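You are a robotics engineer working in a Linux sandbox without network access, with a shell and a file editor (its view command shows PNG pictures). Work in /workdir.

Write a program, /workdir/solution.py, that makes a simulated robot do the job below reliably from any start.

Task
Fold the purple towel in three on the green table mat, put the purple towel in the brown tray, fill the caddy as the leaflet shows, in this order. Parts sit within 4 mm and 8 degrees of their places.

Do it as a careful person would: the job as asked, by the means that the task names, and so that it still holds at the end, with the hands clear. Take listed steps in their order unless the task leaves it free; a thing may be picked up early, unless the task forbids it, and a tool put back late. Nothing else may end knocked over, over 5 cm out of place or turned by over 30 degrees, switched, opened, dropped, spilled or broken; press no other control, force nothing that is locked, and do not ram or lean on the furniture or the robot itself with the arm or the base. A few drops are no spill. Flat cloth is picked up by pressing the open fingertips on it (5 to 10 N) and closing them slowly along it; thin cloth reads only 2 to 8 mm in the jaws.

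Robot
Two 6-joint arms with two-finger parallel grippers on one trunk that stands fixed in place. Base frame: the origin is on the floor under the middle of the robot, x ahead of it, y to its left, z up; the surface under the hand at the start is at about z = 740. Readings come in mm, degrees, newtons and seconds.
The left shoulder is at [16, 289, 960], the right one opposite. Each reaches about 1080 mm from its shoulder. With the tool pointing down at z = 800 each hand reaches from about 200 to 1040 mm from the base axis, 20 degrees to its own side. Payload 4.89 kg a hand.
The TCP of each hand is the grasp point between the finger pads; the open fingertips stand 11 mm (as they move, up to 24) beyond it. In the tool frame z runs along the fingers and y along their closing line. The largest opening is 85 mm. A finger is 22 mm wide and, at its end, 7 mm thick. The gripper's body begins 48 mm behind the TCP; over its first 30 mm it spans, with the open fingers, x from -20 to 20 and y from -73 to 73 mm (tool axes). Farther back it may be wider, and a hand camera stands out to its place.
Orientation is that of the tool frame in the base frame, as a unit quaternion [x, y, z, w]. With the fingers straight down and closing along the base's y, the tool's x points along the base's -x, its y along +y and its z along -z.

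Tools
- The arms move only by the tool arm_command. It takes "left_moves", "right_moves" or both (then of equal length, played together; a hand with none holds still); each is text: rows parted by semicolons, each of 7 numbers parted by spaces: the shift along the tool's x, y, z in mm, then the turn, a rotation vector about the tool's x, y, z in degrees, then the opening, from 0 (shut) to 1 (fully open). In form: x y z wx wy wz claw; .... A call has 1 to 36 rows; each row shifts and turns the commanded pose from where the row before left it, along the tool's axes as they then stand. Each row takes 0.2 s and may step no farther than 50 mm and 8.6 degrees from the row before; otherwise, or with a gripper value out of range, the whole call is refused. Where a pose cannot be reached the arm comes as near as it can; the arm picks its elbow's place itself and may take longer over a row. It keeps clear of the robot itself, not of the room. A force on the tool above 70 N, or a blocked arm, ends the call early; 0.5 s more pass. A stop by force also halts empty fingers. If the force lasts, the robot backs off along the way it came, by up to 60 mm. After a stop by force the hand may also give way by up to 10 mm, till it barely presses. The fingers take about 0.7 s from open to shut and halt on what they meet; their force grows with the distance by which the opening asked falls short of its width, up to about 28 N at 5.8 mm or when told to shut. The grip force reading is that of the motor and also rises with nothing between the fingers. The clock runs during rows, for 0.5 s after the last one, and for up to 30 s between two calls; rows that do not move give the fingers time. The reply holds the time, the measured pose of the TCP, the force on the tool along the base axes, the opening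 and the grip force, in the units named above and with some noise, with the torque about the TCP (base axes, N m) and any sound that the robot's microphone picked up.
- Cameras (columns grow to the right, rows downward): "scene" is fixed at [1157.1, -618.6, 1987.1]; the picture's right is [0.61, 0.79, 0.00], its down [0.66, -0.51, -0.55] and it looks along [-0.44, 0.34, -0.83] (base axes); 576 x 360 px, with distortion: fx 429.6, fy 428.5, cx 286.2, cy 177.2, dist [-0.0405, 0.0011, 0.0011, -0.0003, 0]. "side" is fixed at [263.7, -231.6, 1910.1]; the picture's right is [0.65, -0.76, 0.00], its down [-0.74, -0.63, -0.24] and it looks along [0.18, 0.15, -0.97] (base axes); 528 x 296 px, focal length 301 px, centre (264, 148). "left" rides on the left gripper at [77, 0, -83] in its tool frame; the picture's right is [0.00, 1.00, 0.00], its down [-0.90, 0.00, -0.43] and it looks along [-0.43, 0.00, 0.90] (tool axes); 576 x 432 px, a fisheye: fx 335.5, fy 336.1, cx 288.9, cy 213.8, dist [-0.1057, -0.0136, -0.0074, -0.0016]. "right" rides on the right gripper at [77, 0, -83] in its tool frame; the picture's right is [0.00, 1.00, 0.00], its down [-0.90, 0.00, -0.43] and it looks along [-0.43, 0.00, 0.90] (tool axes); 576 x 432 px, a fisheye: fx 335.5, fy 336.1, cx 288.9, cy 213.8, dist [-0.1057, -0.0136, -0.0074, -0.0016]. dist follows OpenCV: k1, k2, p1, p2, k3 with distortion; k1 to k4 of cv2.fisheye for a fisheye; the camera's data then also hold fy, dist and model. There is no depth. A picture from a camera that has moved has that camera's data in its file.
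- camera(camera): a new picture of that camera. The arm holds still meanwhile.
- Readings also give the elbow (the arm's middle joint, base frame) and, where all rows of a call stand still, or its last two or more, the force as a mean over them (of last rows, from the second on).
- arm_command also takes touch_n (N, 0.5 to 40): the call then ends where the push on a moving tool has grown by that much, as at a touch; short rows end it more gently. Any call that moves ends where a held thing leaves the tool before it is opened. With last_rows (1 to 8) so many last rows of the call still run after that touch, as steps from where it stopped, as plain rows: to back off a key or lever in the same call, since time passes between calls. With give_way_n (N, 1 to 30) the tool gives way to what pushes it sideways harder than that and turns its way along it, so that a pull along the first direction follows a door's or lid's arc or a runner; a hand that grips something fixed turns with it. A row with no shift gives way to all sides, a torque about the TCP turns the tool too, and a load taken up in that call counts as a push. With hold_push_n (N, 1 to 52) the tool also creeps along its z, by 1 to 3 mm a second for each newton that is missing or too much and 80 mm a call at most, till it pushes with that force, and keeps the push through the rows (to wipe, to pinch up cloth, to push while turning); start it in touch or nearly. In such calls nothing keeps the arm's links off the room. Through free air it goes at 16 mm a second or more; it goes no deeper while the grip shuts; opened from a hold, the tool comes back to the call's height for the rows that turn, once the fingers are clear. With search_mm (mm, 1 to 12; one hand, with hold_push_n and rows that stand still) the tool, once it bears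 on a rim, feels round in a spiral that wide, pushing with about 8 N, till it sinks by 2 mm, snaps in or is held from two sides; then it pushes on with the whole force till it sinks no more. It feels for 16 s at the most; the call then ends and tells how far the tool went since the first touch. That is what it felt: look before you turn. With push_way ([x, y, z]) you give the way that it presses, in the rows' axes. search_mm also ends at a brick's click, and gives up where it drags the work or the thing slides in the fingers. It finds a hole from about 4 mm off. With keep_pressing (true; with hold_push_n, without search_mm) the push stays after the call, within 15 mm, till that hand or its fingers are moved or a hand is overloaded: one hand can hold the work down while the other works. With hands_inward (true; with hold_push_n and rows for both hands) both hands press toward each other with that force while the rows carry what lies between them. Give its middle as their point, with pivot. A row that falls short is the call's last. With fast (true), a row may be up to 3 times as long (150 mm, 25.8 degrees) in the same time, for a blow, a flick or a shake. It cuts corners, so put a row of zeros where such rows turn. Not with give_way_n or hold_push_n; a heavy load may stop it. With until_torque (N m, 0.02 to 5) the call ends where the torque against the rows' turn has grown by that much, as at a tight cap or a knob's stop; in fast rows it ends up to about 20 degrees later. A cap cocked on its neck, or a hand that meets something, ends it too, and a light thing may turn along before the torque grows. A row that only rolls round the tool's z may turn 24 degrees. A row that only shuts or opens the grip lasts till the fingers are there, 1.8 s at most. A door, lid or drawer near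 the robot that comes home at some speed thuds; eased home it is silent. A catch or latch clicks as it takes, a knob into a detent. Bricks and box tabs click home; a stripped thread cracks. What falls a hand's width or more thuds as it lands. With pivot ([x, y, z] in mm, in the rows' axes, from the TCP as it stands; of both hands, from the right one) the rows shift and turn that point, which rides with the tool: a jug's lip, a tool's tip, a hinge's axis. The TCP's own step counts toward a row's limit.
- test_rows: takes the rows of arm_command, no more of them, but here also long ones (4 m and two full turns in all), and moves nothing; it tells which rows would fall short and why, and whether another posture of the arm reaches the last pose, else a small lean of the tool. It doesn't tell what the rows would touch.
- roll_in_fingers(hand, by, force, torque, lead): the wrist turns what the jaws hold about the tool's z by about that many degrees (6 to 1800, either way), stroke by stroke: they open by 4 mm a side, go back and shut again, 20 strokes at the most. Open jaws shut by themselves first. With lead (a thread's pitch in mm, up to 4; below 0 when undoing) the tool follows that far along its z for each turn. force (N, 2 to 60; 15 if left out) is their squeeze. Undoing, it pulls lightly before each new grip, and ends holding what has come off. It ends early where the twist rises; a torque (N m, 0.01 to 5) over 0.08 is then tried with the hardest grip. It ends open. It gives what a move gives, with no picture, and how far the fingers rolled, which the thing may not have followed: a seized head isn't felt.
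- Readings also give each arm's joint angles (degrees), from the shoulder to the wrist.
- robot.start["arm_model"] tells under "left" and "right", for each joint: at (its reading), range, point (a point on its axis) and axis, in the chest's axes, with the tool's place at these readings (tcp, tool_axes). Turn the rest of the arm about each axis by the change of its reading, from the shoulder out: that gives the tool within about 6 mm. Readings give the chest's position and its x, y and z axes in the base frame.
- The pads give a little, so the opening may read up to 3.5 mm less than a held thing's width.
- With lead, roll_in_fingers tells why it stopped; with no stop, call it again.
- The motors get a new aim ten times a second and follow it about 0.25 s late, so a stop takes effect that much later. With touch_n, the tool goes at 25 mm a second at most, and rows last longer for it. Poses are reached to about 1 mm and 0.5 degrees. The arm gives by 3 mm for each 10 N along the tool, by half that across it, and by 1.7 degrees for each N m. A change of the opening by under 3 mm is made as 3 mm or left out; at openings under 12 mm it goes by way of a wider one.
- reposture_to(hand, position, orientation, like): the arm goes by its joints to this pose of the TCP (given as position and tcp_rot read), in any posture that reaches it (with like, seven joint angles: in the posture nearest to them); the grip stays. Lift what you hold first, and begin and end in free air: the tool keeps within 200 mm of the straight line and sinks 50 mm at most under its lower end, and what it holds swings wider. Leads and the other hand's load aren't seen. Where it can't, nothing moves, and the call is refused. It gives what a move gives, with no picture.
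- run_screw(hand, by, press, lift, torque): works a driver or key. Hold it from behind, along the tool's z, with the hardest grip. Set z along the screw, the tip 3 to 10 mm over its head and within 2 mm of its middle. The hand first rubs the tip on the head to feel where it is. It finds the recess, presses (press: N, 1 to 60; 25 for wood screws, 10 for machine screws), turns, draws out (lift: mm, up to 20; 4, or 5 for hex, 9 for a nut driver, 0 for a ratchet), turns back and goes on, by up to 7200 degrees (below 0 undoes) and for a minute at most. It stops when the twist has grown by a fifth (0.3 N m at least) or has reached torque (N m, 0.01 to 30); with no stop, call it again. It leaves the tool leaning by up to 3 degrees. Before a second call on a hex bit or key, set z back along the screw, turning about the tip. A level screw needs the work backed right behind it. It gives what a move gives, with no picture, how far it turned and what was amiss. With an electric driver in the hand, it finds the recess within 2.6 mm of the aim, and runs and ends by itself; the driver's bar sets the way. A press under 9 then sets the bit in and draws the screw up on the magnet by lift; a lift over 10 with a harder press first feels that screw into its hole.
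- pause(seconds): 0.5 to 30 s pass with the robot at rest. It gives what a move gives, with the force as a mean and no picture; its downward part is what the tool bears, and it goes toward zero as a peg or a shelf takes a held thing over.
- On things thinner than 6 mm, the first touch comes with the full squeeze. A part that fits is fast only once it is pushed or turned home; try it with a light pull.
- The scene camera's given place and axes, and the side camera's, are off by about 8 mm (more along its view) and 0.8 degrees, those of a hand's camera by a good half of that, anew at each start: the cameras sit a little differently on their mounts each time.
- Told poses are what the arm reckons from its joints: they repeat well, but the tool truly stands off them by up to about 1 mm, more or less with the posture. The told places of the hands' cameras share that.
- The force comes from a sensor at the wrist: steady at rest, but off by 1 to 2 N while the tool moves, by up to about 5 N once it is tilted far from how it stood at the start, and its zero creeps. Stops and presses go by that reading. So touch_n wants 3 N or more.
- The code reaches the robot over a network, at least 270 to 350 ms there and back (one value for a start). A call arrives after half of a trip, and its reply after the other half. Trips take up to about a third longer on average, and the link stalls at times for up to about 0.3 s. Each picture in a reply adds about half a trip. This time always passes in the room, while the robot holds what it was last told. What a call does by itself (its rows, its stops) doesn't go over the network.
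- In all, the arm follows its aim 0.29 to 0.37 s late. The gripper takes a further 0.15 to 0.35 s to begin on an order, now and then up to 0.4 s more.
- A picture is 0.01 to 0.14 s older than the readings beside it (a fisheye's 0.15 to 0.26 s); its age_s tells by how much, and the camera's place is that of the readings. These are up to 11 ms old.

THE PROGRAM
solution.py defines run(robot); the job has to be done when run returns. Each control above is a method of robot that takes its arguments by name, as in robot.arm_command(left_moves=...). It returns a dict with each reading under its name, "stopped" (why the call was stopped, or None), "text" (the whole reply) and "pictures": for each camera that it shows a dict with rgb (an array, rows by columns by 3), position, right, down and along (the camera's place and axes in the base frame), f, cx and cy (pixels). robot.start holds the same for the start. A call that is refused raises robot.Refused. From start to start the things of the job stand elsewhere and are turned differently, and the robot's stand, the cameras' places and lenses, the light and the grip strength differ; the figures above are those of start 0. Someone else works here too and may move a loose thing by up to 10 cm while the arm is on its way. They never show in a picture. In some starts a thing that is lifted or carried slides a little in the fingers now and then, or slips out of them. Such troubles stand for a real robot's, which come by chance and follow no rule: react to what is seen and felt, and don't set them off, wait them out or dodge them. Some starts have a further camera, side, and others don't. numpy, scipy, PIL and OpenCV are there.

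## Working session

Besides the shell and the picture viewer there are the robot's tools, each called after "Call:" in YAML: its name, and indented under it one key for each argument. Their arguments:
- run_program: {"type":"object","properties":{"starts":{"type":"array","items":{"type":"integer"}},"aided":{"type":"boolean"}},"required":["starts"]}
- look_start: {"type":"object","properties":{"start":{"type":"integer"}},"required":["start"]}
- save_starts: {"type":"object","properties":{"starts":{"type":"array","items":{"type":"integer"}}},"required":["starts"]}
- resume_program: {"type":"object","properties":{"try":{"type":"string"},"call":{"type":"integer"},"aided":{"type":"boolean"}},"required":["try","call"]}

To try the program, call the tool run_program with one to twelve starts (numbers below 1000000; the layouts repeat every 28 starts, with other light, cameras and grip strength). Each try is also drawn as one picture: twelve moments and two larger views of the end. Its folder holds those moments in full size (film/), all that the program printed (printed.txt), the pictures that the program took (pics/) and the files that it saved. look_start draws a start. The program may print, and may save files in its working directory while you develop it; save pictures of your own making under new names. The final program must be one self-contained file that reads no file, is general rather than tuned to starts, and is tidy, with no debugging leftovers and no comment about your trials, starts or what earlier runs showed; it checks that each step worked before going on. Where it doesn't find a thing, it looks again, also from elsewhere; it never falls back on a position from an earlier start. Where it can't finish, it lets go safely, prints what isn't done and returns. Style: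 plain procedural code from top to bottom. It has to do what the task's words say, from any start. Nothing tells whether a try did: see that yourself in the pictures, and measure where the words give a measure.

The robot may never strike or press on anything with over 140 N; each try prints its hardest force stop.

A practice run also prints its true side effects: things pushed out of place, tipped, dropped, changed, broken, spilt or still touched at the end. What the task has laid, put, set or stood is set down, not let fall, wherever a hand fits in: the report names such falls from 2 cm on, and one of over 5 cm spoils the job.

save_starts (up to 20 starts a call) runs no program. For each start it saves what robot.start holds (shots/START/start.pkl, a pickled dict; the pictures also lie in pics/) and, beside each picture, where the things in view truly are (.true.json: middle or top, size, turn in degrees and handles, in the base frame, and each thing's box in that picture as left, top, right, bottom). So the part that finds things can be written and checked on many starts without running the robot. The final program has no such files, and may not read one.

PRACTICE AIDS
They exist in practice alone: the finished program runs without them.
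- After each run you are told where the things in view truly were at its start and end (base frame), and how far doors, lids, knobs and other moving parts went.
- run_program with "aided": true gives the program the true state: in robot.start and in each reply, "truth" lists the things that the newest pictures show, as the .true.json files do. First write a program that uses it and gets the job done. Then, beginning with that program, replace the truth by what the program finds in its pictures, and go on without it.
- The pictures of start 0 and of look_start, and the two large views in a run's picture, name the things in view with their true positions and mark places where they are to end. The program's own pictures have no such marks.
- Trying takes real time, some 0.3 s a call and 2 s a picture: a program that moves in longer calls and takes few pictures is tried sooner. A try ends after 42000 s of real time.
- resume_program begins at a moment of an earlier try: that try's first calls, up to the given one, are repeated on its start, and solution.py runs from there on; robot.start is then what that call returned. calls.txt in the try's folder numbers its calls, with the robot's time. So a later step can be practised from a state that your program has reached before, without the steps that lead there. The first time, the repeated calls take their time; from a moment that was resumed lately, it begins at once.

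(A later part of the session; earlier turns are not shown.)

```bash
cd /workdir && cat src/p7_towel.py src/p8_run.py src/dev.py dev/t_fold.py dev/t_towel.py
```

```text
# ---------------------------------------------------------------- seeing the towel
# The towel is a mask over a grid on the table. Its frame has x away from the robot and y along it to the left.

CELL = 2.0
PLANE = np.dstack(np.meshgrid(np.arange(100, 950, CELL), np.arange(-900, 500, CELL), [TABLE], indexing="ij"))


def square(size):
    return np.ones((int(size / CELL) + 1,) * 2, np.uint8)


def purple_patch(views, height):
    """The largest purple patch at a height over the table, and the points of its rim that are out of sight."""
    purple = np.fmax.reduce([sample(view, "purple", PLANE + height * UP) for view in views])
    mask = cv2.morphologyEx((purple > 0.5).astype(np.uint8), cv2.MORPH_CLOSE, square(8))
    _, labels, stats, _ = cv2.connectedComponentsWithStats(cv2.morphologyEx(mask, cv2.MORPH_OPEN, square(8)))
    patch = (labels == 1 + np.r_[stats[1:, cv2.CC_STAT_AREA], 0].argmax()).astype(np.uint8)
    return patch, PLANE[(cv2.dilate(patch, square(8)) > patch) & np.isnan(purple)]


def cloth():
    return PLANE[state["towel"] > 0]


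def towel_frame():
    """The pose of the smallest rectangle round the towel, and its size along that pose's x and y."""
    centre, _, yaw = cv2.minAreaRect(cloth()[:, :2].astype(np.float32))
    frame = at_height(centre, TABLE), turn(((yaw + 45) % 90 - 45) * UP)
    return frame, np.ptp(placed(inverse(frame), cloth()), axis=0)[:2] + CELL


def see_towel(height, target=None):
    """Look down on the towel till all of it has been seen. Returns its frame and size."""
    make_way("right")
    target = towel_frame()[0][0] if target is None else target
    elsewhere, views = iter(grid([430, 680], [-150, -520, 200], [TABLE])), []
    for _ in range(7):
        views += look("right", target, 470, 0, -12)
        patch, unseen = purple_patch(views, height) if views else (np.zeros(1), [])
        if patch.sum() * CELL ** 2 < 15000:
            target = next(elsewhere, target)
        elif len(unseen) > 20:
            target = (unseen.mean(0) + PLANE[patch > 0].mean(0)) / 2
        else:
            state["towel"] = patch
            log_towel()  #DEV
            return towel_frame()
    require(False, "the towel was not found")


def towel_unmoved(hand, height):
    """Whether the cloth round a hand lies as it was last seen."""
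    purple = sample(picture(hand), "purple", PLANE + height * UP)
    inside, near = cv2.erode(state["towel"], square(28)) > 0, cv2.dilate(state["towel"], square(28)) > 0
    changed = ((purple < 0.3) & inside) | ((purple > 0.7) & ~near)
    area = (np.linalg.norm((PLANE[changed] - aim(hand)[0])[:, :2], axis=1) < 115).sum() * CELL ** 2
    log("   changed area", area)  #DEV
    return area < 900


def corner_holds(frame, side):
    """Where the left and right hand pinch the near and far corner of one end (1 left, -1 right), as rows x, y."""
    x, y, _ = placed(inverse(frame), cloth()).T
    holds = []
    for outward in (-1, 1):
        corner = (outward * x + side * y).argmax()
        across = outward * (np.max(outward * x[abs(y - y[corner] + 20 * side) < 10]) - 22)
        holds.append((across, side * (np.max(side * y[abs(x - across) < 4]) - 20)))
    return np.array(holds).T


# ---------------------------------------------------------------- folding

PINCH_OPENING, PINCH_HEIGHT = 34.0, 29.0


def pair(frame, xs, ys, z, lean=0.0):
    """Poses of both hands over the towel; a positive lean tips their tops to the right."""
    return {hand: compose(frame, (np.array([x, y, z]), turn([lean, 0, 0]) @ down()))
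            for hand, x, y in zip(HANDS, xs, np.broadcast_to(ys, 2))}


def together(*pairs, opening=None, rows=1):
    return {hand: [to(*poses[hand], opening, rows) for poses in pairs] for hand in HANDS}


def both(*waypoints):
    return dict.fromkeys(HANDS, waypoints)


def touch_cloth(frame, xs, ys):
    """Bring both hands' fingertips down to the cloth. True if it still lies there as it was seen."""
    above = {hand: (*pose, PINCH_OPENING) for hand, pose in pair(frame, xs, ys, CLEAR - TABLE).items()}
    if travel(above):
        travel({hand: rest_pose(hand) for hand in HANDS})
        require(not travel(above), "the hands do not get to the towel")
    if move(together(pair(frame, xs, ys, PINCH_HEIGHT + 25), pair(frame, xs, ys, PINCH_HEIGHT + 22)), 20):
        return False
    move(together(pair(frame, xs, ys, PINCH_HEIGHT + 1)), 5, touch_n=4)
    return towel_unmoved("right", 5)


def raise_hands(opening=None):
    ways = {hand: [to(aim(hand)[0] + 3 * UP, opening=opening, rows=3), to(rows=2),
                   to(at_height(aim(hand)[0], max(CLEAR, aim(hand)[0][2])))] for hand in HANDS}
    move(ways, 30)


def holding_cloth():
    return all(1.5 < width(hand) < 12 for hand in HANDS)


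def pinch_end(side):
    """Pinch up both corners of one end of the towel. Returns its frame and the holds."""
    for attempt in range(4):
        frame = (see_towel(5) if attempt else towel_frame())[0]
        xs, ys = corner_holds(frame, side)
        log("PINCH", side, xs, ys)  #DEV
        if touch_cloth(frame, xs, ys):
            move(both(to(rows=5), to(opening=0, rows=8), to(rows=2)), hold_push_n=7 + attempt)
            if holding_cloth():
                state["held"] = dict.fromkeys(HANDS, "towel")
                return frame, xs, ys
        raise_hands(PINCH_OPENING)
    require(False, "the towel's corners could not be pinched up")


def lay_end(frame, xs, ys, lean):
    """Let go of an end that has been brought over, and draw the fingers out from under it."""
    onward = ys - 20 * np.sign(lean)
    move(both(to(opening=25, rows=3), to(rows=2)))
    state["held"] = dict.fromkeys(HANDS)
    move(together(pair(frame, xs, onward, aim("left")[0][2] - TABLE + 8, lean), pair(frame, xs, onward, 170), rows=2), 30)


def fixed_bodies():
    return bodies(*PARTS, "board")


def has_room(poses, opening):
    return arm_room(poses) > 0 and all(hand_gap(pose, opening, fixed_bodies()) > 8 for pose in poses.values())


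def uncover_left_end():
    """Take the parts off the towel, and slide its left end out from the caddy and off whatever it hides."""
    frame, (depth, length) = towel_frame()
    xs, end = np.array([-1, 1]) * (depth / 2 - 22), length / 2 - 20
    slide = next((s for s in range(0, 100, 5) if has_room(pair(frame, xs, end - s, PINCH_HEIGHT), PINCH_OPENING)), 100)
    slide = 100 if any(name not in state["things"] for name in PARTS) else slide + 12 * (slide > 0)
    spread = placed(frame, grid(np.arange(-depth / 2, depth / 2, 5), np.arange(-length / 2, length / 2, 5), [5]))
    hands = [gripper_points(pose, PINCH_OPENING) for pose in pair(frame, xs, end - slide, PINCH_HEIGHT).values()]
    log("SLIDE", slide)  #DEV
    clear(np.vstack([spread, *hands]))
    for _ in range(3 * (slide > 0)):
        frame, (depth, length) = see_towel(5)
        ys = length / 2 - 110
        pressed = touch_cloth(frame, xs, ys)
        if pressed:
            move(together(pair(frame, xs, ys, PINCH_HEIGHT), pair(frame, xs, ys - slide, PINCH_HEIGHT), rows=5), 6,
                 hold_push_n=5)
        raise_hands()
        if pressed:
            break
    for name in PARTS:
        if name not in state["things"]:
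            search(name, placed(frame, np.array([0, end, 0])))
    clear(np.vstack([spread, *hands]))


def fold_left_third(length):
    """Lift the left end, draw the towel taut and its right end to where both hands fit, and lay the third over."""
    frame, xs, ys = pinch_end(1)
    edge = placed(inverse(frame), cloth())[:, 1].min()
    edge += 15 + next((s for s in range(0, 100, 5) if has_room(pair(frame, xs, edge + s + 20, PINCH_HEIGHT), PINCH_OPENING)
                       and arm_room(pair(frame, xs, edge + s + 20, CLEAR - TABLE)) > 0), 100)
    log("EDGE wanted", placed(frame, np.array([0, edge, 0])))  #DEV
    lifted = [pair(frame, xs, y, z) for y, z in ((ys - 25, 90), (edge + 0.7 * length, 228), (edge + 0.48 * length, 210))]
    require(not move(together(*lifted), 20) and holding_cloth(), "the towel slipped out of the fingers")
    x, y, _ = placed(inverse(frame), PLANE[purple_patch([picture(hand) for hand in HANDS], 5)[0] > 0]).T
    edges = np.array([np.min(y[abs(x - 0.6 * across) < 10], initial=edge + 30) for across in xs])
    log("EDGE seen", edges - edge); log_towel(False)  #DEV
    ys = np.maximum(edges, edge - 30) + length / 3 + 35
    lean = 30 if arm_room(pair(frame, xs, ys - 20, 40, 30)) > 0 else 20
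    log("lean", lean)  #DEV
    steps = ((120, 145, 0.4), (50, 105, 0.75), (12, 65, 1), (0, 35, 1))
    move(together(*(pair(frame, xs, ys + back, z, share * lean) for back, z, share in steps)), 20)
    lay_end(frame, xs, ys, lean)


def fold_right_third():
    """Carry the right end over in an arc and lay it just short of the left crease."""
    frame, xs, ys = pinch_end(-1)
    x, y, _ = placed(inverse(frame), cloth()).T
    landing = np.array([y[abs(x - across) < 10].max() for across in xs]) - 28
    radius = (landing - ys) / 2
    arc = [pair(frame, xs, ys + radius * (1 - np.cos(np.pi * s)),
                PINCH_HEIGHT + 13 * s + 0.8 * radius.mean() * np.sin(np.pi * s), -30 * s) for s in np.arange(1, 16) / 15]
    require(not move(together(*arc), 30), "the towel slipped out of the fingers")
    lay_end(frame, xs, landing, -30)


def fold_towel():
    views = [make_view(picture, name if name in HANDS else None) for name, picture in state["reply"]["pictures"].items()]
    glimpsed = PLANE[purple_patch(views, 5)[0] > 0]
    frame, (depth, length) = see_towel(5, glimpsed.mean(0) if len(glimpsed) else PLANE.mean((0, 1)))
    find_tray(placed(frame, np.array([0, -length / 2 - 150, 0])))
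    survey(placed(frame, np.array([-20, length / 2 + 115, 0])))
    uncover_left_end()
    see_towel(5)
    fold_left_third(length)
    see_towel(8)
    fold_right_third()
    see_towel(15)


# ---------------------------------------------------------------- the towel into the tray

def find_tray(centre):
    make_way("right")
    views = look("right", centre, 480, 0, -12)
    if not (views and note("tray", detect(views, "tray", centre, (150, 170)))):
        search("tray", centre)
    p, R = state["things"]["tray"]
    return at_height(p, TABLE), turn(((heading(R[:, 0]) + 90) % 180 - 90) * UP)


def along(frame, *steps):
    """Waypoints of the right hand on a frame's x axis, from steps (x, height, tilt); tilted more where the arm needs it."""
    poses = []
    for x, z, tilt in steps:
        options = [compose(frame, (np.array([x, 0, z]), down(0, tilt - more))) for more in range(0, 31, 3)]
        poses.append(next((pose for pose in options if arm_room({"right": pose}) > 0), options[0]))
    return {"right": [to(*pose) for pose in poses]}


def pinch_packet():
    """Take the folded towel by all its layers, at the middle of its near end. Returns its frame and the hold's x."""
    for attempt in range(3):
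        frame, (depth, _) = see_towel(15)
        x = 35 - depth / 2
        travel({"right": (*along(frame, (x, CLEAR - TABLE, 0))["right"][0][:2], 85.0)})
        move(along(frame, (x, 60, 0), (x, 57, 0)), 20)
        move(along(frame, (x, 28, 0)), 5, touch_n=6)
        if towel_unmoved("right", 15):
            move({"right": [to(rows=4), to(opening=0, rows=14), to(rows=2)]}, hold_push_n=8 + attempt)
            if width("right") > 10:
                state["held"]["right"] = "towel"
                return frame, x
        let_packet_go()
    require(False, "the folded towel could not be picked up")


def let_packet_go():
    """Open the fingers along the cloth, which spreads what they had gathered, and raise them."""
    (p, R, _), gathered = aim("right"), max(width("right"), 11)
    spreading = [to(p + (tip_reach(gathered) - tip_reach(w)) * R[:, 2], opening=w) for w in np.linspace(gathered, 85, 12)]
    move({"right": spreading + [to(rows=2), to(at_height(p, CLEAR))]}, 30)
    state["held"]["right"] = None


def towel_to_tray():
    tray = find_tray(middle("tray"))
    frame, x = pinch_packet()
    lift = along(frame, (x + 20, 110, -25), (x + 100, 240, -55), (x + 170, 350, -60))["right"]
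    over = along(tray, (178, 350, -60))["right"]
    require(not move({"right": lift + over + [to(rows=8)]}, 30), "the towel slipped out of the fingers")
    picture("right"); log_towel(False)  #DEV
    move(along(tray, (178, 290, -60), (133, 250, -60), (-42, 100, -20), (-87, 73, -10)), 20)
    picture("right"); log_towel(False)  #DEV
    move(along(tray, (-117, 45, 0)), 7)
    move({"right": [to(rows=3)]}, hold_push_n=7)
    let_packet_go()
    see_towel(20, tray[0])
    log("IN TRAY", compose(inverse(tray), towel_frame()[0])[0], heading(towel_frame()[0][1][:, 0]) - heading(tray[1][:, 0]), abs(placed(inverse(tray), cloth())).max(0))  #DEV
# ---------------------------------------------------------------- the job

def begin(robot):
    start = robot.start
    start = dev_start(robot)  #DEV
    chest, axes = np.array(start["chest position"]), np.array(start["chest axes"])
    state.clear()
    state.update(robot=robot, reply=start, things={}, home=set(), failed={name: [] for name in PARTS})
    state["base"] = {hand: chest + np.array(start["arm_model"][hand]["point"][0]) @ axes for hand in HANDS}
    state["aim"] = {hand: (*measured(hand), min(width(hand), 85.0)) for hand in HANDS}
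    state["held"] = dict.fromkeys(HANDS)
    state["mount"] = {hand: np.zeros(6) for hand in HANDS}
    state["mount proof"] = dict.fromkeys(HANDS, 0.5)


def run(robot):
    begin(robot)
    steps = {"fold the towel": fold_towel, "put it in the tray": towel_to_tray, "fill the caddy": fill_caddy}
    try:
        for title in list(steps):
            steps[title]()
            del steps[title]
        print("Done: the towel lies folded in the tray and the caddy is filled.")
    except (RuntimeError, robot.Refused) as trouble:
        print(f"Stopped because {trouble}. Not done: {', '.join(steps)}.")
        log("STOPPED", trouble)  #DEV
        for hand in HANDS:
            if state["held"][hand]:
                let_go(hand)
    travel({hand: rest_pose(hand) for hand in HANDS})
    final_report()  #DEV
def log(*a):
    with np.printoptions(precision=1, suppress=True, linewidth=250):
        with open('log.txt', 'a') as f: print(*[round(float(v), 2) if isinstance(v, (float, np.floating)) else v for v in a], file=f)
def log_move(pieces, options, why):
    r = state['reply']
    extra = [l[:150] for l in r['text'].split('\n') if not l.startswith(('left_', 'right_', 'chest', 'time', 'left joints', 'right joints', 'stopped', 'stops so', 'hardest'))]
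    log('   t=%.1f' % r['time_s'], *[x for h in pieces for x in (h[0], measured(h)[0], 'e', measured(h)[0] - aim(h)[0], 'F', np.array(r[h + '_wrist_force']), 'w', r[h + '_width'])], options or '', (why or '')[:90], extra or '')
def dev_start(robot):
    s = robot.start
    if 'left_position' not in s or 'arm_model' not in s:
        s = {**s, **robot.pause(seconds=0.5), 'pictures': s['pictures'], 'arm_model': {'left': {'point': [[60, 420, 0]]}, 'right': {'point': [[60, -420, 0]]}}}
    return s
TRUTH = {}
SHOTS = []
def log_view(reply, view=None, tag=''):
    import pickle
    for t in reply.get('truth', []): TRUTH[t['name']] = t
    SHOTS.append(1)
    pic = dict(next(iter(reply['pictures'].values())))
    pic['png'] = cv2.imencode('.png', pic.pop('rgb')[..., ::-1])[1]
    h = next(iter(reply['pictures']))
    pickle.dump(dict(pic=pic, cam=h, truth=dict(TRUTH), tag=tag, opening=width(h) if h in HANDS else 0, tool=measured(h) if h in HANDS else None, mount=state['mount'].get(h), things=dict(state['things'])), open('v%03d.pkl' % len(SHOTS), 'wb'))
    log('   view', len(SHOTS), h, tag)
NAMES = dict(caddy='white soap caddy', drainer='slatted drainer', soap='pink soap', orange='small orange bottle', green='small green bottle', blue='small blue bottle', board='caddy board', tray='brown tray', box='green linen box')
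MID = dict(caddy=11, drainer=8, soap=9.5, orange=36, green=36, blue=36, board=4, tray=14, box=35)
def log_found(name, pose, tag='found'):
    t = TRUTH.get(NAMES[name])
    if pose is None: return log('   NOT FOUND', name, t and t['centre'])
    c = placed(pose, MID[name] * UP); tilt = angle_between(pose[1][:, 2], UP)
    log('   ' + tag, name, c, 'tilt', tilt, 'yaw', heading(pose[1][:, 0]), *(['ERR', c - t['centre'], 'dtilt', tilt - t['tilt'], 'dyaw', 0 if name in RINGS else (heading(pose[1][:, 0]) - t['yaw'] + 45) % 90 - 45] if t else []))
def final_report():
    if NAMES['caddy'] in TRUTH:
        c = TRUTH[NAMES['caddy']]
        for n in PARTS:
            t = TRUTH[NAMES[n]]; log('FINAL', n, (np.array(t['centre']) - c['centre']) @ turn(c['yaw'] * UP), 'tilt', t['tilt'], c['tilt'], 'yaw', (t['yaw'] - c['yaw'] + 90) % 180 - 90)
def log_towel(seen=True):
    t = TRUTH.get('purple towel')
    if seen:
        f, size = towel_frame(); log('TOWEL seen', f[0][:2], 'yaw', heading(f[1][:, 0]), size, 'fill', len(cloth()) * 4 / size.prod())
    if t: log('TOWEL true', np.array(t['own_corners']).astype(int).tolist(), 'hull', np.array(t['corners'])[:, :2].astype(int).tolist(), t['top_z'], t['lies_open'])
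def survey(centre):
    for t in state['robot'].start['truth']: TRUTH.setdefault(t['name'], t)
    for n, N in NAMES.items():
        if N in TRUTH and n != 'tray':
            t = TRUTH[N]; state['things'][n] = (np.array(t['centre']) - MID[n] * UP, turn((t['yaw'] + 90 * (n in ('board', 'box'))) * UP))
def fill_caddy(): pass
def towel_to_tray(): pass
def lay_end(frame, xs, ys, lean):
    rng = np.random.default_rng(int(state['robot'].start['pictures']['scene']['position'][0] * 1000) % 100000)
    S, dz, k = rng.choice([40, 60]), rng.choice([4, 8]), rng.choice([0, 1])
    log('VARIANT', S, dz, k)
    onward = ys - S * np.sign(lean); z = aim("left")[0][2] - TABLE
    move(both(to(opening=25, rows=3), to(rows=2)))
    picture('right'); log_towel(False)
    state["held"] = dict.fromkeys(HANDS)
    move(together(pair(frame, xs, ys - 10 * np.sign(lean), z + dz * 0.7, lean * (0.75 + 0.25 * k)), pair(frame, xs, onward, z + dz, lean * k), pair(frame, xs, onward, 170), rows=3), 30)
def fill_caddy(): pass
```

```bash
cd /workdir && cat src/p2_camera.py src/p3_fit.py src/p4_models.py src/p5_look.py
```

```text
# ---------------------------------------------------------------- cameras

def camera_pose(view):
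    """The camera's told pose, corrected for its mount by a shift and by a turn about the fingertips."""
    mount, fingertips = state["mount"].get(view["hand"], np.zeros(6)), np.array([0, 29.0, 118.0])
    told = np.c_[view["right"], view["down"], view["along"]]
    axes = told @ turn(mount[3:])
    return view["position"] + told @ (mount[:3] + fingertips) - axes @ fingertips, axes


def project(view, points):
    position, axes = camera_pose(view)
    x, y, z = np.moveaxis((points - position) @ axes, -1, 0)
    aside, k = np.hypot(x, y).clip(1e-9), view.get("dist", np.zeros(5))
    if view.get("model") == "fisheye":
        a = np.arctan2(aside, z)
        size = a * np.polyval([*k[3::-1], 1], a.clip(0, 1.2) ** 2)
    else:
        a = aside / z.clip(1e-3)
        size = a * np.polyval([k[4], k[1], k[0], 1], a.clip(0, 1.2) ** 2)
    focal = np.array([view["f"], view.get("fy", view["f"])])
    return np.stack([x, y], -1) * (size / aside)[..., None] * focal + (view["cx"], view["cy"])


def read(image, pixels):
    """The image's values between its pixels; not a number outside it."""
    flat = pixels.reshape(-1, 2).astype(np.float32).clip(-9, 9999)
    padded = np.resize(flat, (-(-len(flat) // 500), 500, 2))
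    values = cv2.remap(image, padded, None, cv2.INTER_LINEAR, borderValue=(np.nan,) * 4)
    return values.reshape(-1, *image.shape[2:])[:len(flat)].reshape(pixels.shape[:-1] + image.shape[2:])


def sample(view, layer, points):
    return read(view[layer], project(view, points))


def silhouette(view, points):
    mask = np.zeros(view["rgb"].shape[:2], np.uint8)
    pixels = project(view, points).clip(-2000, 2000).round().astype(np.int32)
    return cv2.fillConvexPoly(mask, cv2.convexHull(pixels), 1) > 0


def ramp(values, none, full):
    return ((values - none) / (full - none)).clip(0, 1)


def colour_layers(rgb):
    """How well each pixel fits each colour. Light and shade change red - blue, but hardly red + blue."""
    logs = np.log(cv2.GaussianBlur(rgb, (0, 0), 0.7) + 8)
    red, blue, level = logs[..., 0] - logs[..., 1], logs[..., 2] - logs[..., 1], logs.max(2)
    magenta, lit = red + blue, ramp(level, 3.3, 3.8)
    neutral = ramp(abs(magenta - 0.02), 0.13, 0.07) * ramp(blue, -0.34, -0.22) * ramp(blue, 0.22, 0.14)
    pink = (ramp(magenta, 0.08, 0.18) * ramp(blue, 0.12, 0.08) * ramp(red - blue, 0.0, 0.06)
            * ramp(blue + 0.35 * red, -0.03, 0.04) * ramp(level, 3.7, 4.1))
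    glare = ramp(logs.min(2), 5.33, 5.43) * ramp(blue, -0.04, -0.02) * ramp(red - blue, -0.04, -0.02)
    return {"purple": ramp(magenta, 0.13, 0.23) * ramp(blue, 0.06, 0.11) * ramp(red, -0.02, 0.06) * lit,
            "pink": np.maximum(pink, glare * ramp(cv2.blur(pink, (21, 21)), 0.02, 0.08)),
            "brown": ramp(magenta, 0.08, 0.18) * ramp(blue, 0.06, 0.0),
            "blue": ramp(blue - red, 0.15, 0.4) * ramp(red, 0.0, -0.1) * ramp(magenta, -0.3, -0.15) * lit,
            "green": ramp(magenta, -0.3, -0.6) * ramp(red, -0.05, -0.18) * lit,
            "orange": ramp(blue + 0.6 * red, -0.22, -0.42) * ramp(red, 0.08, 0.2) * lit,
            "wood": ramp(blue, -0.12, -0.2) * ramp(blue + 0.6 * red, -0.42, -0.3) * ramp(red, 0, 0.06)
            * ramp(magenta, 0.14, 0.06) * lit,
            "mat": ramp(magenta, -0.1, -0.18) * ramp(magenta, -0.55, -0.4) * ramp(red, 0.06, 0.0) * ramp(level, 5.57, 5.54),
            "white": neutral * ramp(level, 4.4, 4.9),
            "grey": neutral * ramp(level, 5.4, 5.1),
            "level": level, "bluish": blue - red, "greenish": -magenta, "yellowish": -blue}


def make_view(picture, hand=None, blank=True):
    """A picture with its colour layers, blanked where the lens or the gripper hides the scene."""
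    view = dict(picture, hand=hand, rgb=picture["rgb"].astype(np.float32))
    rows, columns = np.indices(view["rgb"].shape[:2])
    hidden = np.zeros(rows.shape, bool)
    if hand and blank:
        for box in [*gripper_boxes(width(hand))[:6], np.array([(-20, -22, -70), (20, 22, -48)])]:
            hidden |= silhouette(view, placed(measured(hand), grid(*(box + [[-1], [1]]).T)))
        hidden |= np.hypot(columns - view["cx"], rows - view["cy"]) > 0.88 * view["f"]
    view.update(colour_layers(view["rgb"]))
    for layer in ("rgb", *colour_layers(view["rgb"][:1])):
        view[layer][hidden] = np.nan
    return view
# ---------------------------------------------------------------- fitting a thing's outlines to pictures

def outline(view, pose, corners, solid):
    """Visible points along the outline of a convex piece, and the outward directions in the picture."""
    pixels = project(view, placed(pose, corners))
    hull = cv2.convexHull(pixels.astype(np.float32), returnPoints=False)[:, 0]
    loop = np.r_[hull, hull[0]]
    run = np.r_[0, np.cumsum(np.linalg.norm(np.diff(corners[loop], axis=0), axis=1))]
    steps = np.arange(1.2, run[-1] - 1, 2.5) + np.array([[0], [-1], [1]])
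    points, behind, ahead = np.stack([np.interp(steps, run, axis) for axis in corners[loop].T], -1)
    along = unit(project(view, placed(pose, ahead)) - project(view, placed(pose, behind)))
    nearer = points + 3 * unit(placed(inverse(pose), camera_pose(view)[0]) - points)
    visible = (nearer @ solid[:, :3].T + solid[:, 3]).max(1) > -0.45
    return points[visible], (along[:, ::-1] * (1, -1))[visible]


def find_edges(view, pose, model, reach):
    """For each outline point, the fitting edge in the picture within reach (mm), and how clear it is."""
    found = []
    span = reach * view["f"] / np.linalg.norm(pose[0] - view["position"])
    offsets = np.arange(-int(2 * span) - 8, int(2 * span) + 9) / 2
    for corners, layer, contrast in model["pieces"]:
        points, outward = outline(view, pose, corners, model["solid"])
        pixels = project(view, placed(pose, points))
        lines = pixels[:, None] + offsets[:, None] * outward[:, None]
        rgb, cue = read(view["rgb"], lines), read(view[layer], lines)
        slope = np.linalg.norm(rgb[:, 7:-3] - rgb[:, 3:-7], axis=-1)
        sharp = slope / (rgb[:, 10:] + rgb[:, :-10] + 40).mean(-1)
        fits = ramp((cue[:, :-10] - cue[:, 10:]) / contrast, 0, 1) if contrast else 0.7
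        before, here, after = slope[:, :-2], slope[:, 1:-1], slope[:, 2:]
        clarity = np.nan_to_num((fits * sharp / (sharp + 0.06))[:, 1:-1]) * (here >= before) * (here > after)
        best = np.arange(len(points)), (clarity * np.exp(-0.5 * (offsets[6:-6] / (span + 1)) ** 2)).argmax(1)
        shift = offsets[6:-6] + np.nan_to_num(0.25 * (after - before) / (2 * here - before - after).clip(1e-3))
        found.append(np.c_[points, pixels + shift[best][:, None] * outward, outward, clarity[best],
                           np.isfinite(here[:, here.shape[1] // 2])])
    return np.vstack(found)


def fit(views, model, pose, freedom, reaches=(7, 4, 2, 1.2), tune_mount=False):
    """Refine a pose till the model's outlines lie on the pictures' edges.

    freedom is a 6 x n matrix of the shifts and turns to be expected. With tune_mount the camera's mount is
    corrected too, so that the views agree. Returns the pose and the share of the outline that was found.
    """
    hand, count = views[0]["hand"], freedom.shape[1]
    values = np.zeros(count + 6 * tune_mount)
    first_mount = state["mount"][hand]

    def apply(values):
        if tune_mount:
            state["mount"][hand] = first_mount + values[count:] * (0.1, 0.1, 0.1, 0.15, 0.15, 0.15)
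        change = freedom @ values[:count]
        return pose[0] + change[:3], turn(change[3:]) @ pose[1]

    def misses(values):
        moved = apply(values)
        return np.concatenate([((project(view, placed(moved, e[:, :3])) - e[:, 3:5]) * e[:, 5:7]).sum(1)
                               for view, e in zip(views, edges)])

    for reach in reaches:
        edges = [find_edges(view, apply(values), model, reach) for view in views]
        clarity, seen = np.vstack(edges)[:, 7:].T
        miss = misses(values)
        slopes = np.array([misses(values + 0.01 * step) - miss for step in np.eye(len(values))]).T / 0.01
        change = np.zeros(len(values))
        for scale in np.geomspace(2 * reach, 0.4 + 0.15 * reach, 8):
            weighted = slopes.T * clarity ** 2 / (1 + ((miss + slopes @ change) / scale) ** 2) ** 1.5
            change = -np.linalg.solve(weighted @ slopes + np.eye(len(values)), weighted @ miss + values)
        values = values + change
    found = (abs(misses(values)) < 1.3) & (clarity > 0.25)
    return apply(values), found.sum() / max(seen.sum(), 0.25 * len(seen))
# ---------------------------------------------------------------- what the things look like
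# A model has its origin under its middle. Its pieces are convex outlines, each with the layer that is higher
# inside than outside. A pattern is a resting pose with probes: a layer, the contrast expected between two
# sets of points, and those sets.

LEVEL_POSE = (np.zeros(3), np.eye(3))


def rounded(length, breadth, radius, z):
    arc = circle(radius, z, 16) @ turn(11.25 * UP)
    return arc + np.sign(arc) * (length / 2 - radius, breadth / 2 - radius, 0)


def faces(length, breadth, *heights):
    return grid(*(np.linspace(-size / 2, size / 2, int(size / 6) + 2) for size in (length, breadth)), heights)


def side_probes(layer, contrast, length, breadth, z, inset, outset):
    along, probes = np.linspace(-0.38, 0.38, 7), []
    for sign in (1, -1):
        probes += [(layer, contrast, *(grid([sign * (length / 2 + d)], along * breadth, [z]) for d in (-inset, outset))),
                   (layer, contrast, *(grid(along * length, [sign * (breadth / 2 + d)], [z]) for d in (-inset, outset)))]
    return probes


def make_model(body, pieces, patterns, yaws, proof, round_body=False):
    solid = ConvexHull(np.vstack([piece[0] for piece in pieces])).equations if round_body else np.eye(1, 4, 3)
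    return {"body": body, "pieces": pieces, "patterns": patterns, "yaws": yaws, "solid": solid, "proof": proof}


def bottle_model(colour):
    def tube(*rims):
        return np.vstack([circle(*rim) for rim in rims])

    pieces = [(tube((11.6, 0), (13, 1), (13, 25.5)), TINTS[colour], 0.16),
              (tube((13, 44), (13, 54), (9, 59.5)), TINTS[colour], 0.16), (tube((9, 59.5), (9, 71.5)), "level", 0)]
    standing = [(colour, 0.5, circle(10, z, 8), circle(22, z, 8)) for z in (14, 54)]
    standing.append((colour, 0.4, circle(12, 54, 8), circle(3, 71, 4)))
    lying = [(colour, 0.6, grid(band, [-6, 6], [15]), grid(beside, aside, [15])) for band, beside, aside in
             (([-30, -18], [-30, -18], [-19, 19]), ([16], [16], [-19, 19]), ([-18, 16], [0], [-6, 6]),
              ([16], [32], [0]), ([-30], [-44], [0]))]
    body = tube(*[(13, z, 12) for z in range(0, 57, 7)], (9, 64, 12), (9, 72, 12))
    return make_model(body, pieces, [(LEVEL_POSE, standing), ((np.array([-36, 0, 13.0]), turn([0, 90, 0])), lying)],
                      range(0, 360, 15), 0.55, round_body=True)


def caddy_model():
    rings = [(RINGS[colour], TINTS[colour]) for colour in RINGS]
    pieces = [(circle(19) + ring, tint, 0.12) for ring, tint in rings]
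    pieces.append((grid([-43, 43], [-53, 3], [13]), "level", 0))
    probes = [(tint, 0.16, circle(17, 0, 12) + ring, circle(22.5, 0, 12) + ring) for ring, tint in rings]
    body = np.vstack([faces(140, 116, 13), faces(140, 48, 22) + (0, 34, 0)])
    return make_model(body, pieces, [(LEVEL_POSE, probes)], range(0, 360, 4), 0.5)


def drainer_model():
    gaps = np.arange(-2, 3) * 14.4
    pieces = [(grid([x - 2.2, x + 2.2], [-26, 26], [16]), "level", -0.25) for x in gaps]
    pieces.append((grid([-41, 41], [-26, 26], [16]), "level", 0))
    probes = [("level", 0.45, grid([x + side * 7.2], [-21, -8, 8, 21], [16]), grid([x], [-21, -8, 8, 21], [16]))
              for x in gaps for side in (1, -1)]
    return make_model(faces(82, 52, 0, 16), pieces, [(LEVEL_POSE, probes)], range(0, 180, 6), 0.6)


def soap_model():
    shell = np.vstack([rounded(56 - 2 * inset, 36 - 2 * inset, 5 - inset, z)
                       for inset, rise in ((4.5, 0), (1.5, 1.5), (0, 5)) for z in (rise, 19 - rise)])
    probes = side_probes("pink", 0.6, 56, 36, 13, 4, 6)
    return make_model(faces(56, 36, 0, 19), [(shell, "pink", 0.3)], [(LEVEL_POSE, probes)], range(0, 180, 10), 0.55)


def holder_model(colour, length, breadth, height):
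    shell = np.vstack([rounded(length, breadth, 16, height), rounded(length - 8, breadth - 8, 16, 0)])
    probes = side_probes(colour, 0.6, length, breadth, height / 2, 8, height / 2)
    return make_model(faces(length, breadth, height), [(shell, colour, 0.3)], [(LEVEL_POSE, probes)],
                      range(0, 180, 3), 0.4)


def board_model():
    probes = side_probes("yellowish", -0.16, 299, 169, 8, 6, 4)
    return make_model(faces(310, 180, 8), [(rounded(299, 169, 1, 8), "yellowish", -0.1)], [(LEVEL_POSE, probes)],
                      range(0, 180, 2), 0.4)


RECESS, SOCKET_DEPTH = np.array([0.0, -25.0, 8.5]), 13.0
RINGS = {"blue": np.array([45.0, 34, 22]), "green": np.array([0.0, 34, 22]), "orange": np.array([-45.0, 34, 22])}
TINTS = {"blue": "bluish", "green": "greenish", "orange": "yellowish"}
MODELS = {"caddy": caddy_model(), "drainer": drainer_model(), "soap": soap_model(),
          **{colour: bottle_model(colour) for colour in RINGS},
          "tray": holder_model("brown", 375, 235, 28), "box": holder_model("mat", 200, 140, 70), "board": board_model()}


# ---------------------------------------------------------------- finding things in pictures

def match(views, probes, yaws, centre, reach):
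    """The few places and yaws within reach of a centre where the probes fit the views best."""
    cell = 2.0
    margin = int(max(np.linalg.norm(points[:, :2], axis=1).max() for probe in probes for points in probe[2:]) / cell) + 2
    xs, ys = (np.arange(-int(r / cell) - margin, int(r / cell) + margin + 1) * cell for r in reach)
    plane = centre + np.dstack([*np.meshgrid(xs, ys, indexing="ij"), np.zeros((len(xs), len(ys)))])
    nx, ny = len(xs) - 2 * margin, len(ys) - 2 * margin
    scores = np.zeros((len(yaws), nx, ny), np.float32)
    for view in views:
        wanted = {(probe[0], points[0, 2]) for probe in probes for points in probe[2:]}
        maps = {(layer, z): sample(view, layer, plane + z * UP) for layer, z in wanted}
        for score, yaw in zip(scores, yaws):
            R, product = turn(yaw * UP), 1
            for layer, contrast, *sets in probes:
                high, low = (sum(maps[layer, points[0, 2]][i:i + nx, j:j + ny]
                                 for i, j, _ in (points @ R.T / cell + margin).round().astype(int)) / len(points)
                             for points in sets)
                product = product * cv2.patchNaNs((high - low) / contrast, 0.16).clip(0.08, 1.3)
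            fitness = product ** (1 / len(probes))
            score += 0.3 * fitness + 0.7 * cv2.dilate(fitness, np.ones((3, 3)))
    best, places = scores.max(0), []
    for _ in range(4):
        i, j = np.unravel_index(best.argmax(), best.shape)
        if best[i, j] > max(0.2 * len(views), 0.6 * scores.max()):
            pose = plane[i + margin, j + margin], turn(yaws[scores[:, i, j].argmax()] * UP)
            places.append((pose, best[i, j] / scores.max()))
        best[max(i - 4, 0):i + 5, max(j - 4, 0):j + 5] = 0
    return places


def detect(views, name, centre, reach, guess=None):
    """The pose of a thing that lies within reach of a centre, or None."""
    model, loose = MODELS[name], name in PARTS + ("caddy",)
    freedom = np.diag([6, 6, 5, 6, 6, 8] if loose else [9, 9, 0.1, 0.1, 0.1, 3])
    starts = [(compose(place, rest), score) for rest, probes in model["patterns"]
              for place, score in match(views, probes, model["yaws"], at_height(centre, TABLE + 6 * loose), reach)]
    fits = [(*fit(views, model, pose, freedom, (14, 7, 4, 2, 1.2)[loose:]), score)
            for pose, score in starts + [(guess, 0.95)] * bool(guess)]
    log("   detect", name, [(round(float(f[1]), 2), round(float(f[2]), 2)) for f in fits])  #DEV
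    state["last"] = fits  #DEV
    pose, share, _ = max(fits, key=lambda result: result[1] + 0.3 * result[2], default=(None, 0, 0))
    if pose:
        pose = pose[0] + max(0, TABLE - placed(pose, model["body"])[:, 2].min()) * UP, pose[1]
    log_found(name, pose if share > model["proof"] else None)  #DEV
    return pose if share > model["proof"] else None


def calibrate(hand, picture):
    """Correct the told place of a hand's camera by where it sees its own open fingertips."""
    view, (p, R), half = make_view(picture, hand, blank=False), measured(hand), width(hand) / 2
    profile = [(11, -2), (11, 9.4), (10, 10.4), (-10, 10.4), (-11, 9.4), (-11, -15)]
    pads = [np.array([(x, side * y, z) for x, z in profile for y in (half, half + 6.5)]) for side in (1, -1)]
    model = {"pieces": [(pad, "level", -0.4) for pad in pads], "solid": np.array([[-0.5, 0, 0.86, 6.6]])}
    points, outward = map(np.vstack, zip(*(outline(view, (p, R), pad, model["solid"]) for pad in pads)))
    axes = camera_pose(view)[1]
    shifts = grid(range(-12, 13), range(-12, 13), range(-20, 21, 2)) @ axes.T
    pixels = project(view, placed((p, R), points) + shifts[:, None])
    contrast = read(view["level"], pixels + 3 * outward) - read(view["level"], pixels - 3 * outward)
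    shift = shifts[contrast.clip(-0.5, 0.8).mean(1).argmax()]
    (seen, _), share = fit([view], model, (p + shift, R), np.eye(6, 3) * 3, (1.5, 0.8, 0.5))
    if share > state["mount proof"][hand]:
        state["mount proof"][hand] = share
        state["mount"][hand] = state["mount"][hand] + np.r_[(p - seen) @ axes, 0, 0, 0]
    log("calibrate", hand, share, state["mount"][hand])  #DEV
# ---------------------------------------------------------------- looking

def picture(hand):
    reply = state["robot"].camera(camera=hand)
    if width(hand) > 84 and state["mount proof"][hand] < 0.79:
        calibrate(hand, reply["pictures"][hand])
    log_view(reply)  #DEV
    return make_view(reply["pictures"][hand], hand)


def look(hand, target, distance, yaw, tilt):
    """Picture a target from about this distance, yaw and tilt. Returns a list of that view, or an empty one."""
    changes = sorted(itertools.product(range(-90, 91, 15), range(-40, 41, 10)), key=lambda c: abs(c[0]) + 2 * abs(c[1]))
    for yaw_change, tilt_change in changes:
        R = down(yaw + yaw_change, tilt + tilt_change)
        sight = R @ unit(np.array([-0.22, 0, 1]))
        p = target - distance * sight - R @ (77, 0, -83)
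        goal = {hand: (p + sight * max(0, CLEAR - p[2]) / sight[2], R, 85.0)}
        if -46 < tilt + tilt_change < 36 and arm_room({**state["aim"], **goal}) > 5 and plan_travel(goal, CLEAR):
            travel(goal)
            return [picture(hand)]
    return []


def middle(name):
    return placed(state["things"][name], MODELS[name]["body"].mean(0))


def note(name, pose):
    """Remember where a thing was found, if it was."""
    if pose:
        state["things"][name] = pose
    return bool(pose)


def track(views, name, reach=130):
    """Find a thing again, about where it was last seen."""
    return bool(views) and note(name, detect(views, name, middle(name), (reach, reach), state["things"][name]))


def overview(centre):
    make_way("left")
    return [view for shift, yaw, tilt in (((0, 20, 0), -90, -12), ((-50, 0, 0), 0, -20), ((0, -20, 0), 80, -8))
            for view in look("left", centre + shift, 400, yaw, tilt)]


def search(name, centre):
    """Look for a thing about a place, then farther and farther from it, with either hand."""
    for shift in ((0, 0, 0), (-60, -250, 0), (-60, 200, 0), (0, -500, 0), (0, 450, 0)):
        target = at_height(centre, TABLE) + shift
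        hand = min(HANDS, key=lambda h: abs(target[1] + 100 - state["base"][h][1]))
        make_way(hand)
        views = []
        for yaw in (-70, 70, 0):
            views += look(hand, target, 400, yaw, -28)
            if len(views) > (name in PARTS) and note(name, detect(views, name, target, (300, 260))):
                return
    require(False, f"the {TITLES.get(name, name)} was not found")


def caddy_views():
    make_way("left")
    yaws = sorted((-80, 40), key=lambda yaw: abs(yaw - heading(-aim("left")[1][:, 0])))
    return [view for yaw in yaws for view in look("left", middle("caddy"), 240, yaw, 5)]


def survey(centre):
    """Find the caddy, true up the left camera on its rings, and find the parts and what stands near them."""
    views = overview(centre)
    if not any(note("caddy", detect([view], "caddy", centre, (300, 260))) for view in views):
        search("caddy", centre)
    close = caddy_views()
    state["mount proof"]["left"] = 1.0
    note("caddy", fit(close + views, MODELS["caddy"], state["things"]["caddy"], np.eye(6) * 8, tune_mount=True)[0])
    log("mount", state["mount"]["left"].round(2).tolist()); log_found("caddy", state["things"]["caddy"])  #DEV
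    for name in PARTS + ("board",):
        note(name, detect(views, name, centre, (300, 260)))
    if "board" not in state["things"]:
        search("board", centre)
    beyond = at_height(middle("board"), TABLE) + (60, 190, 0)
    views = look("left", beyond, 400, -90, -12)
    note("box", views and detect(views, "box", beyond, (220, 90)))
    for name in PARTS:
        if name not in state["things"]:
            note(name, views and detect(views, name, beyond, (300, 160)))
```

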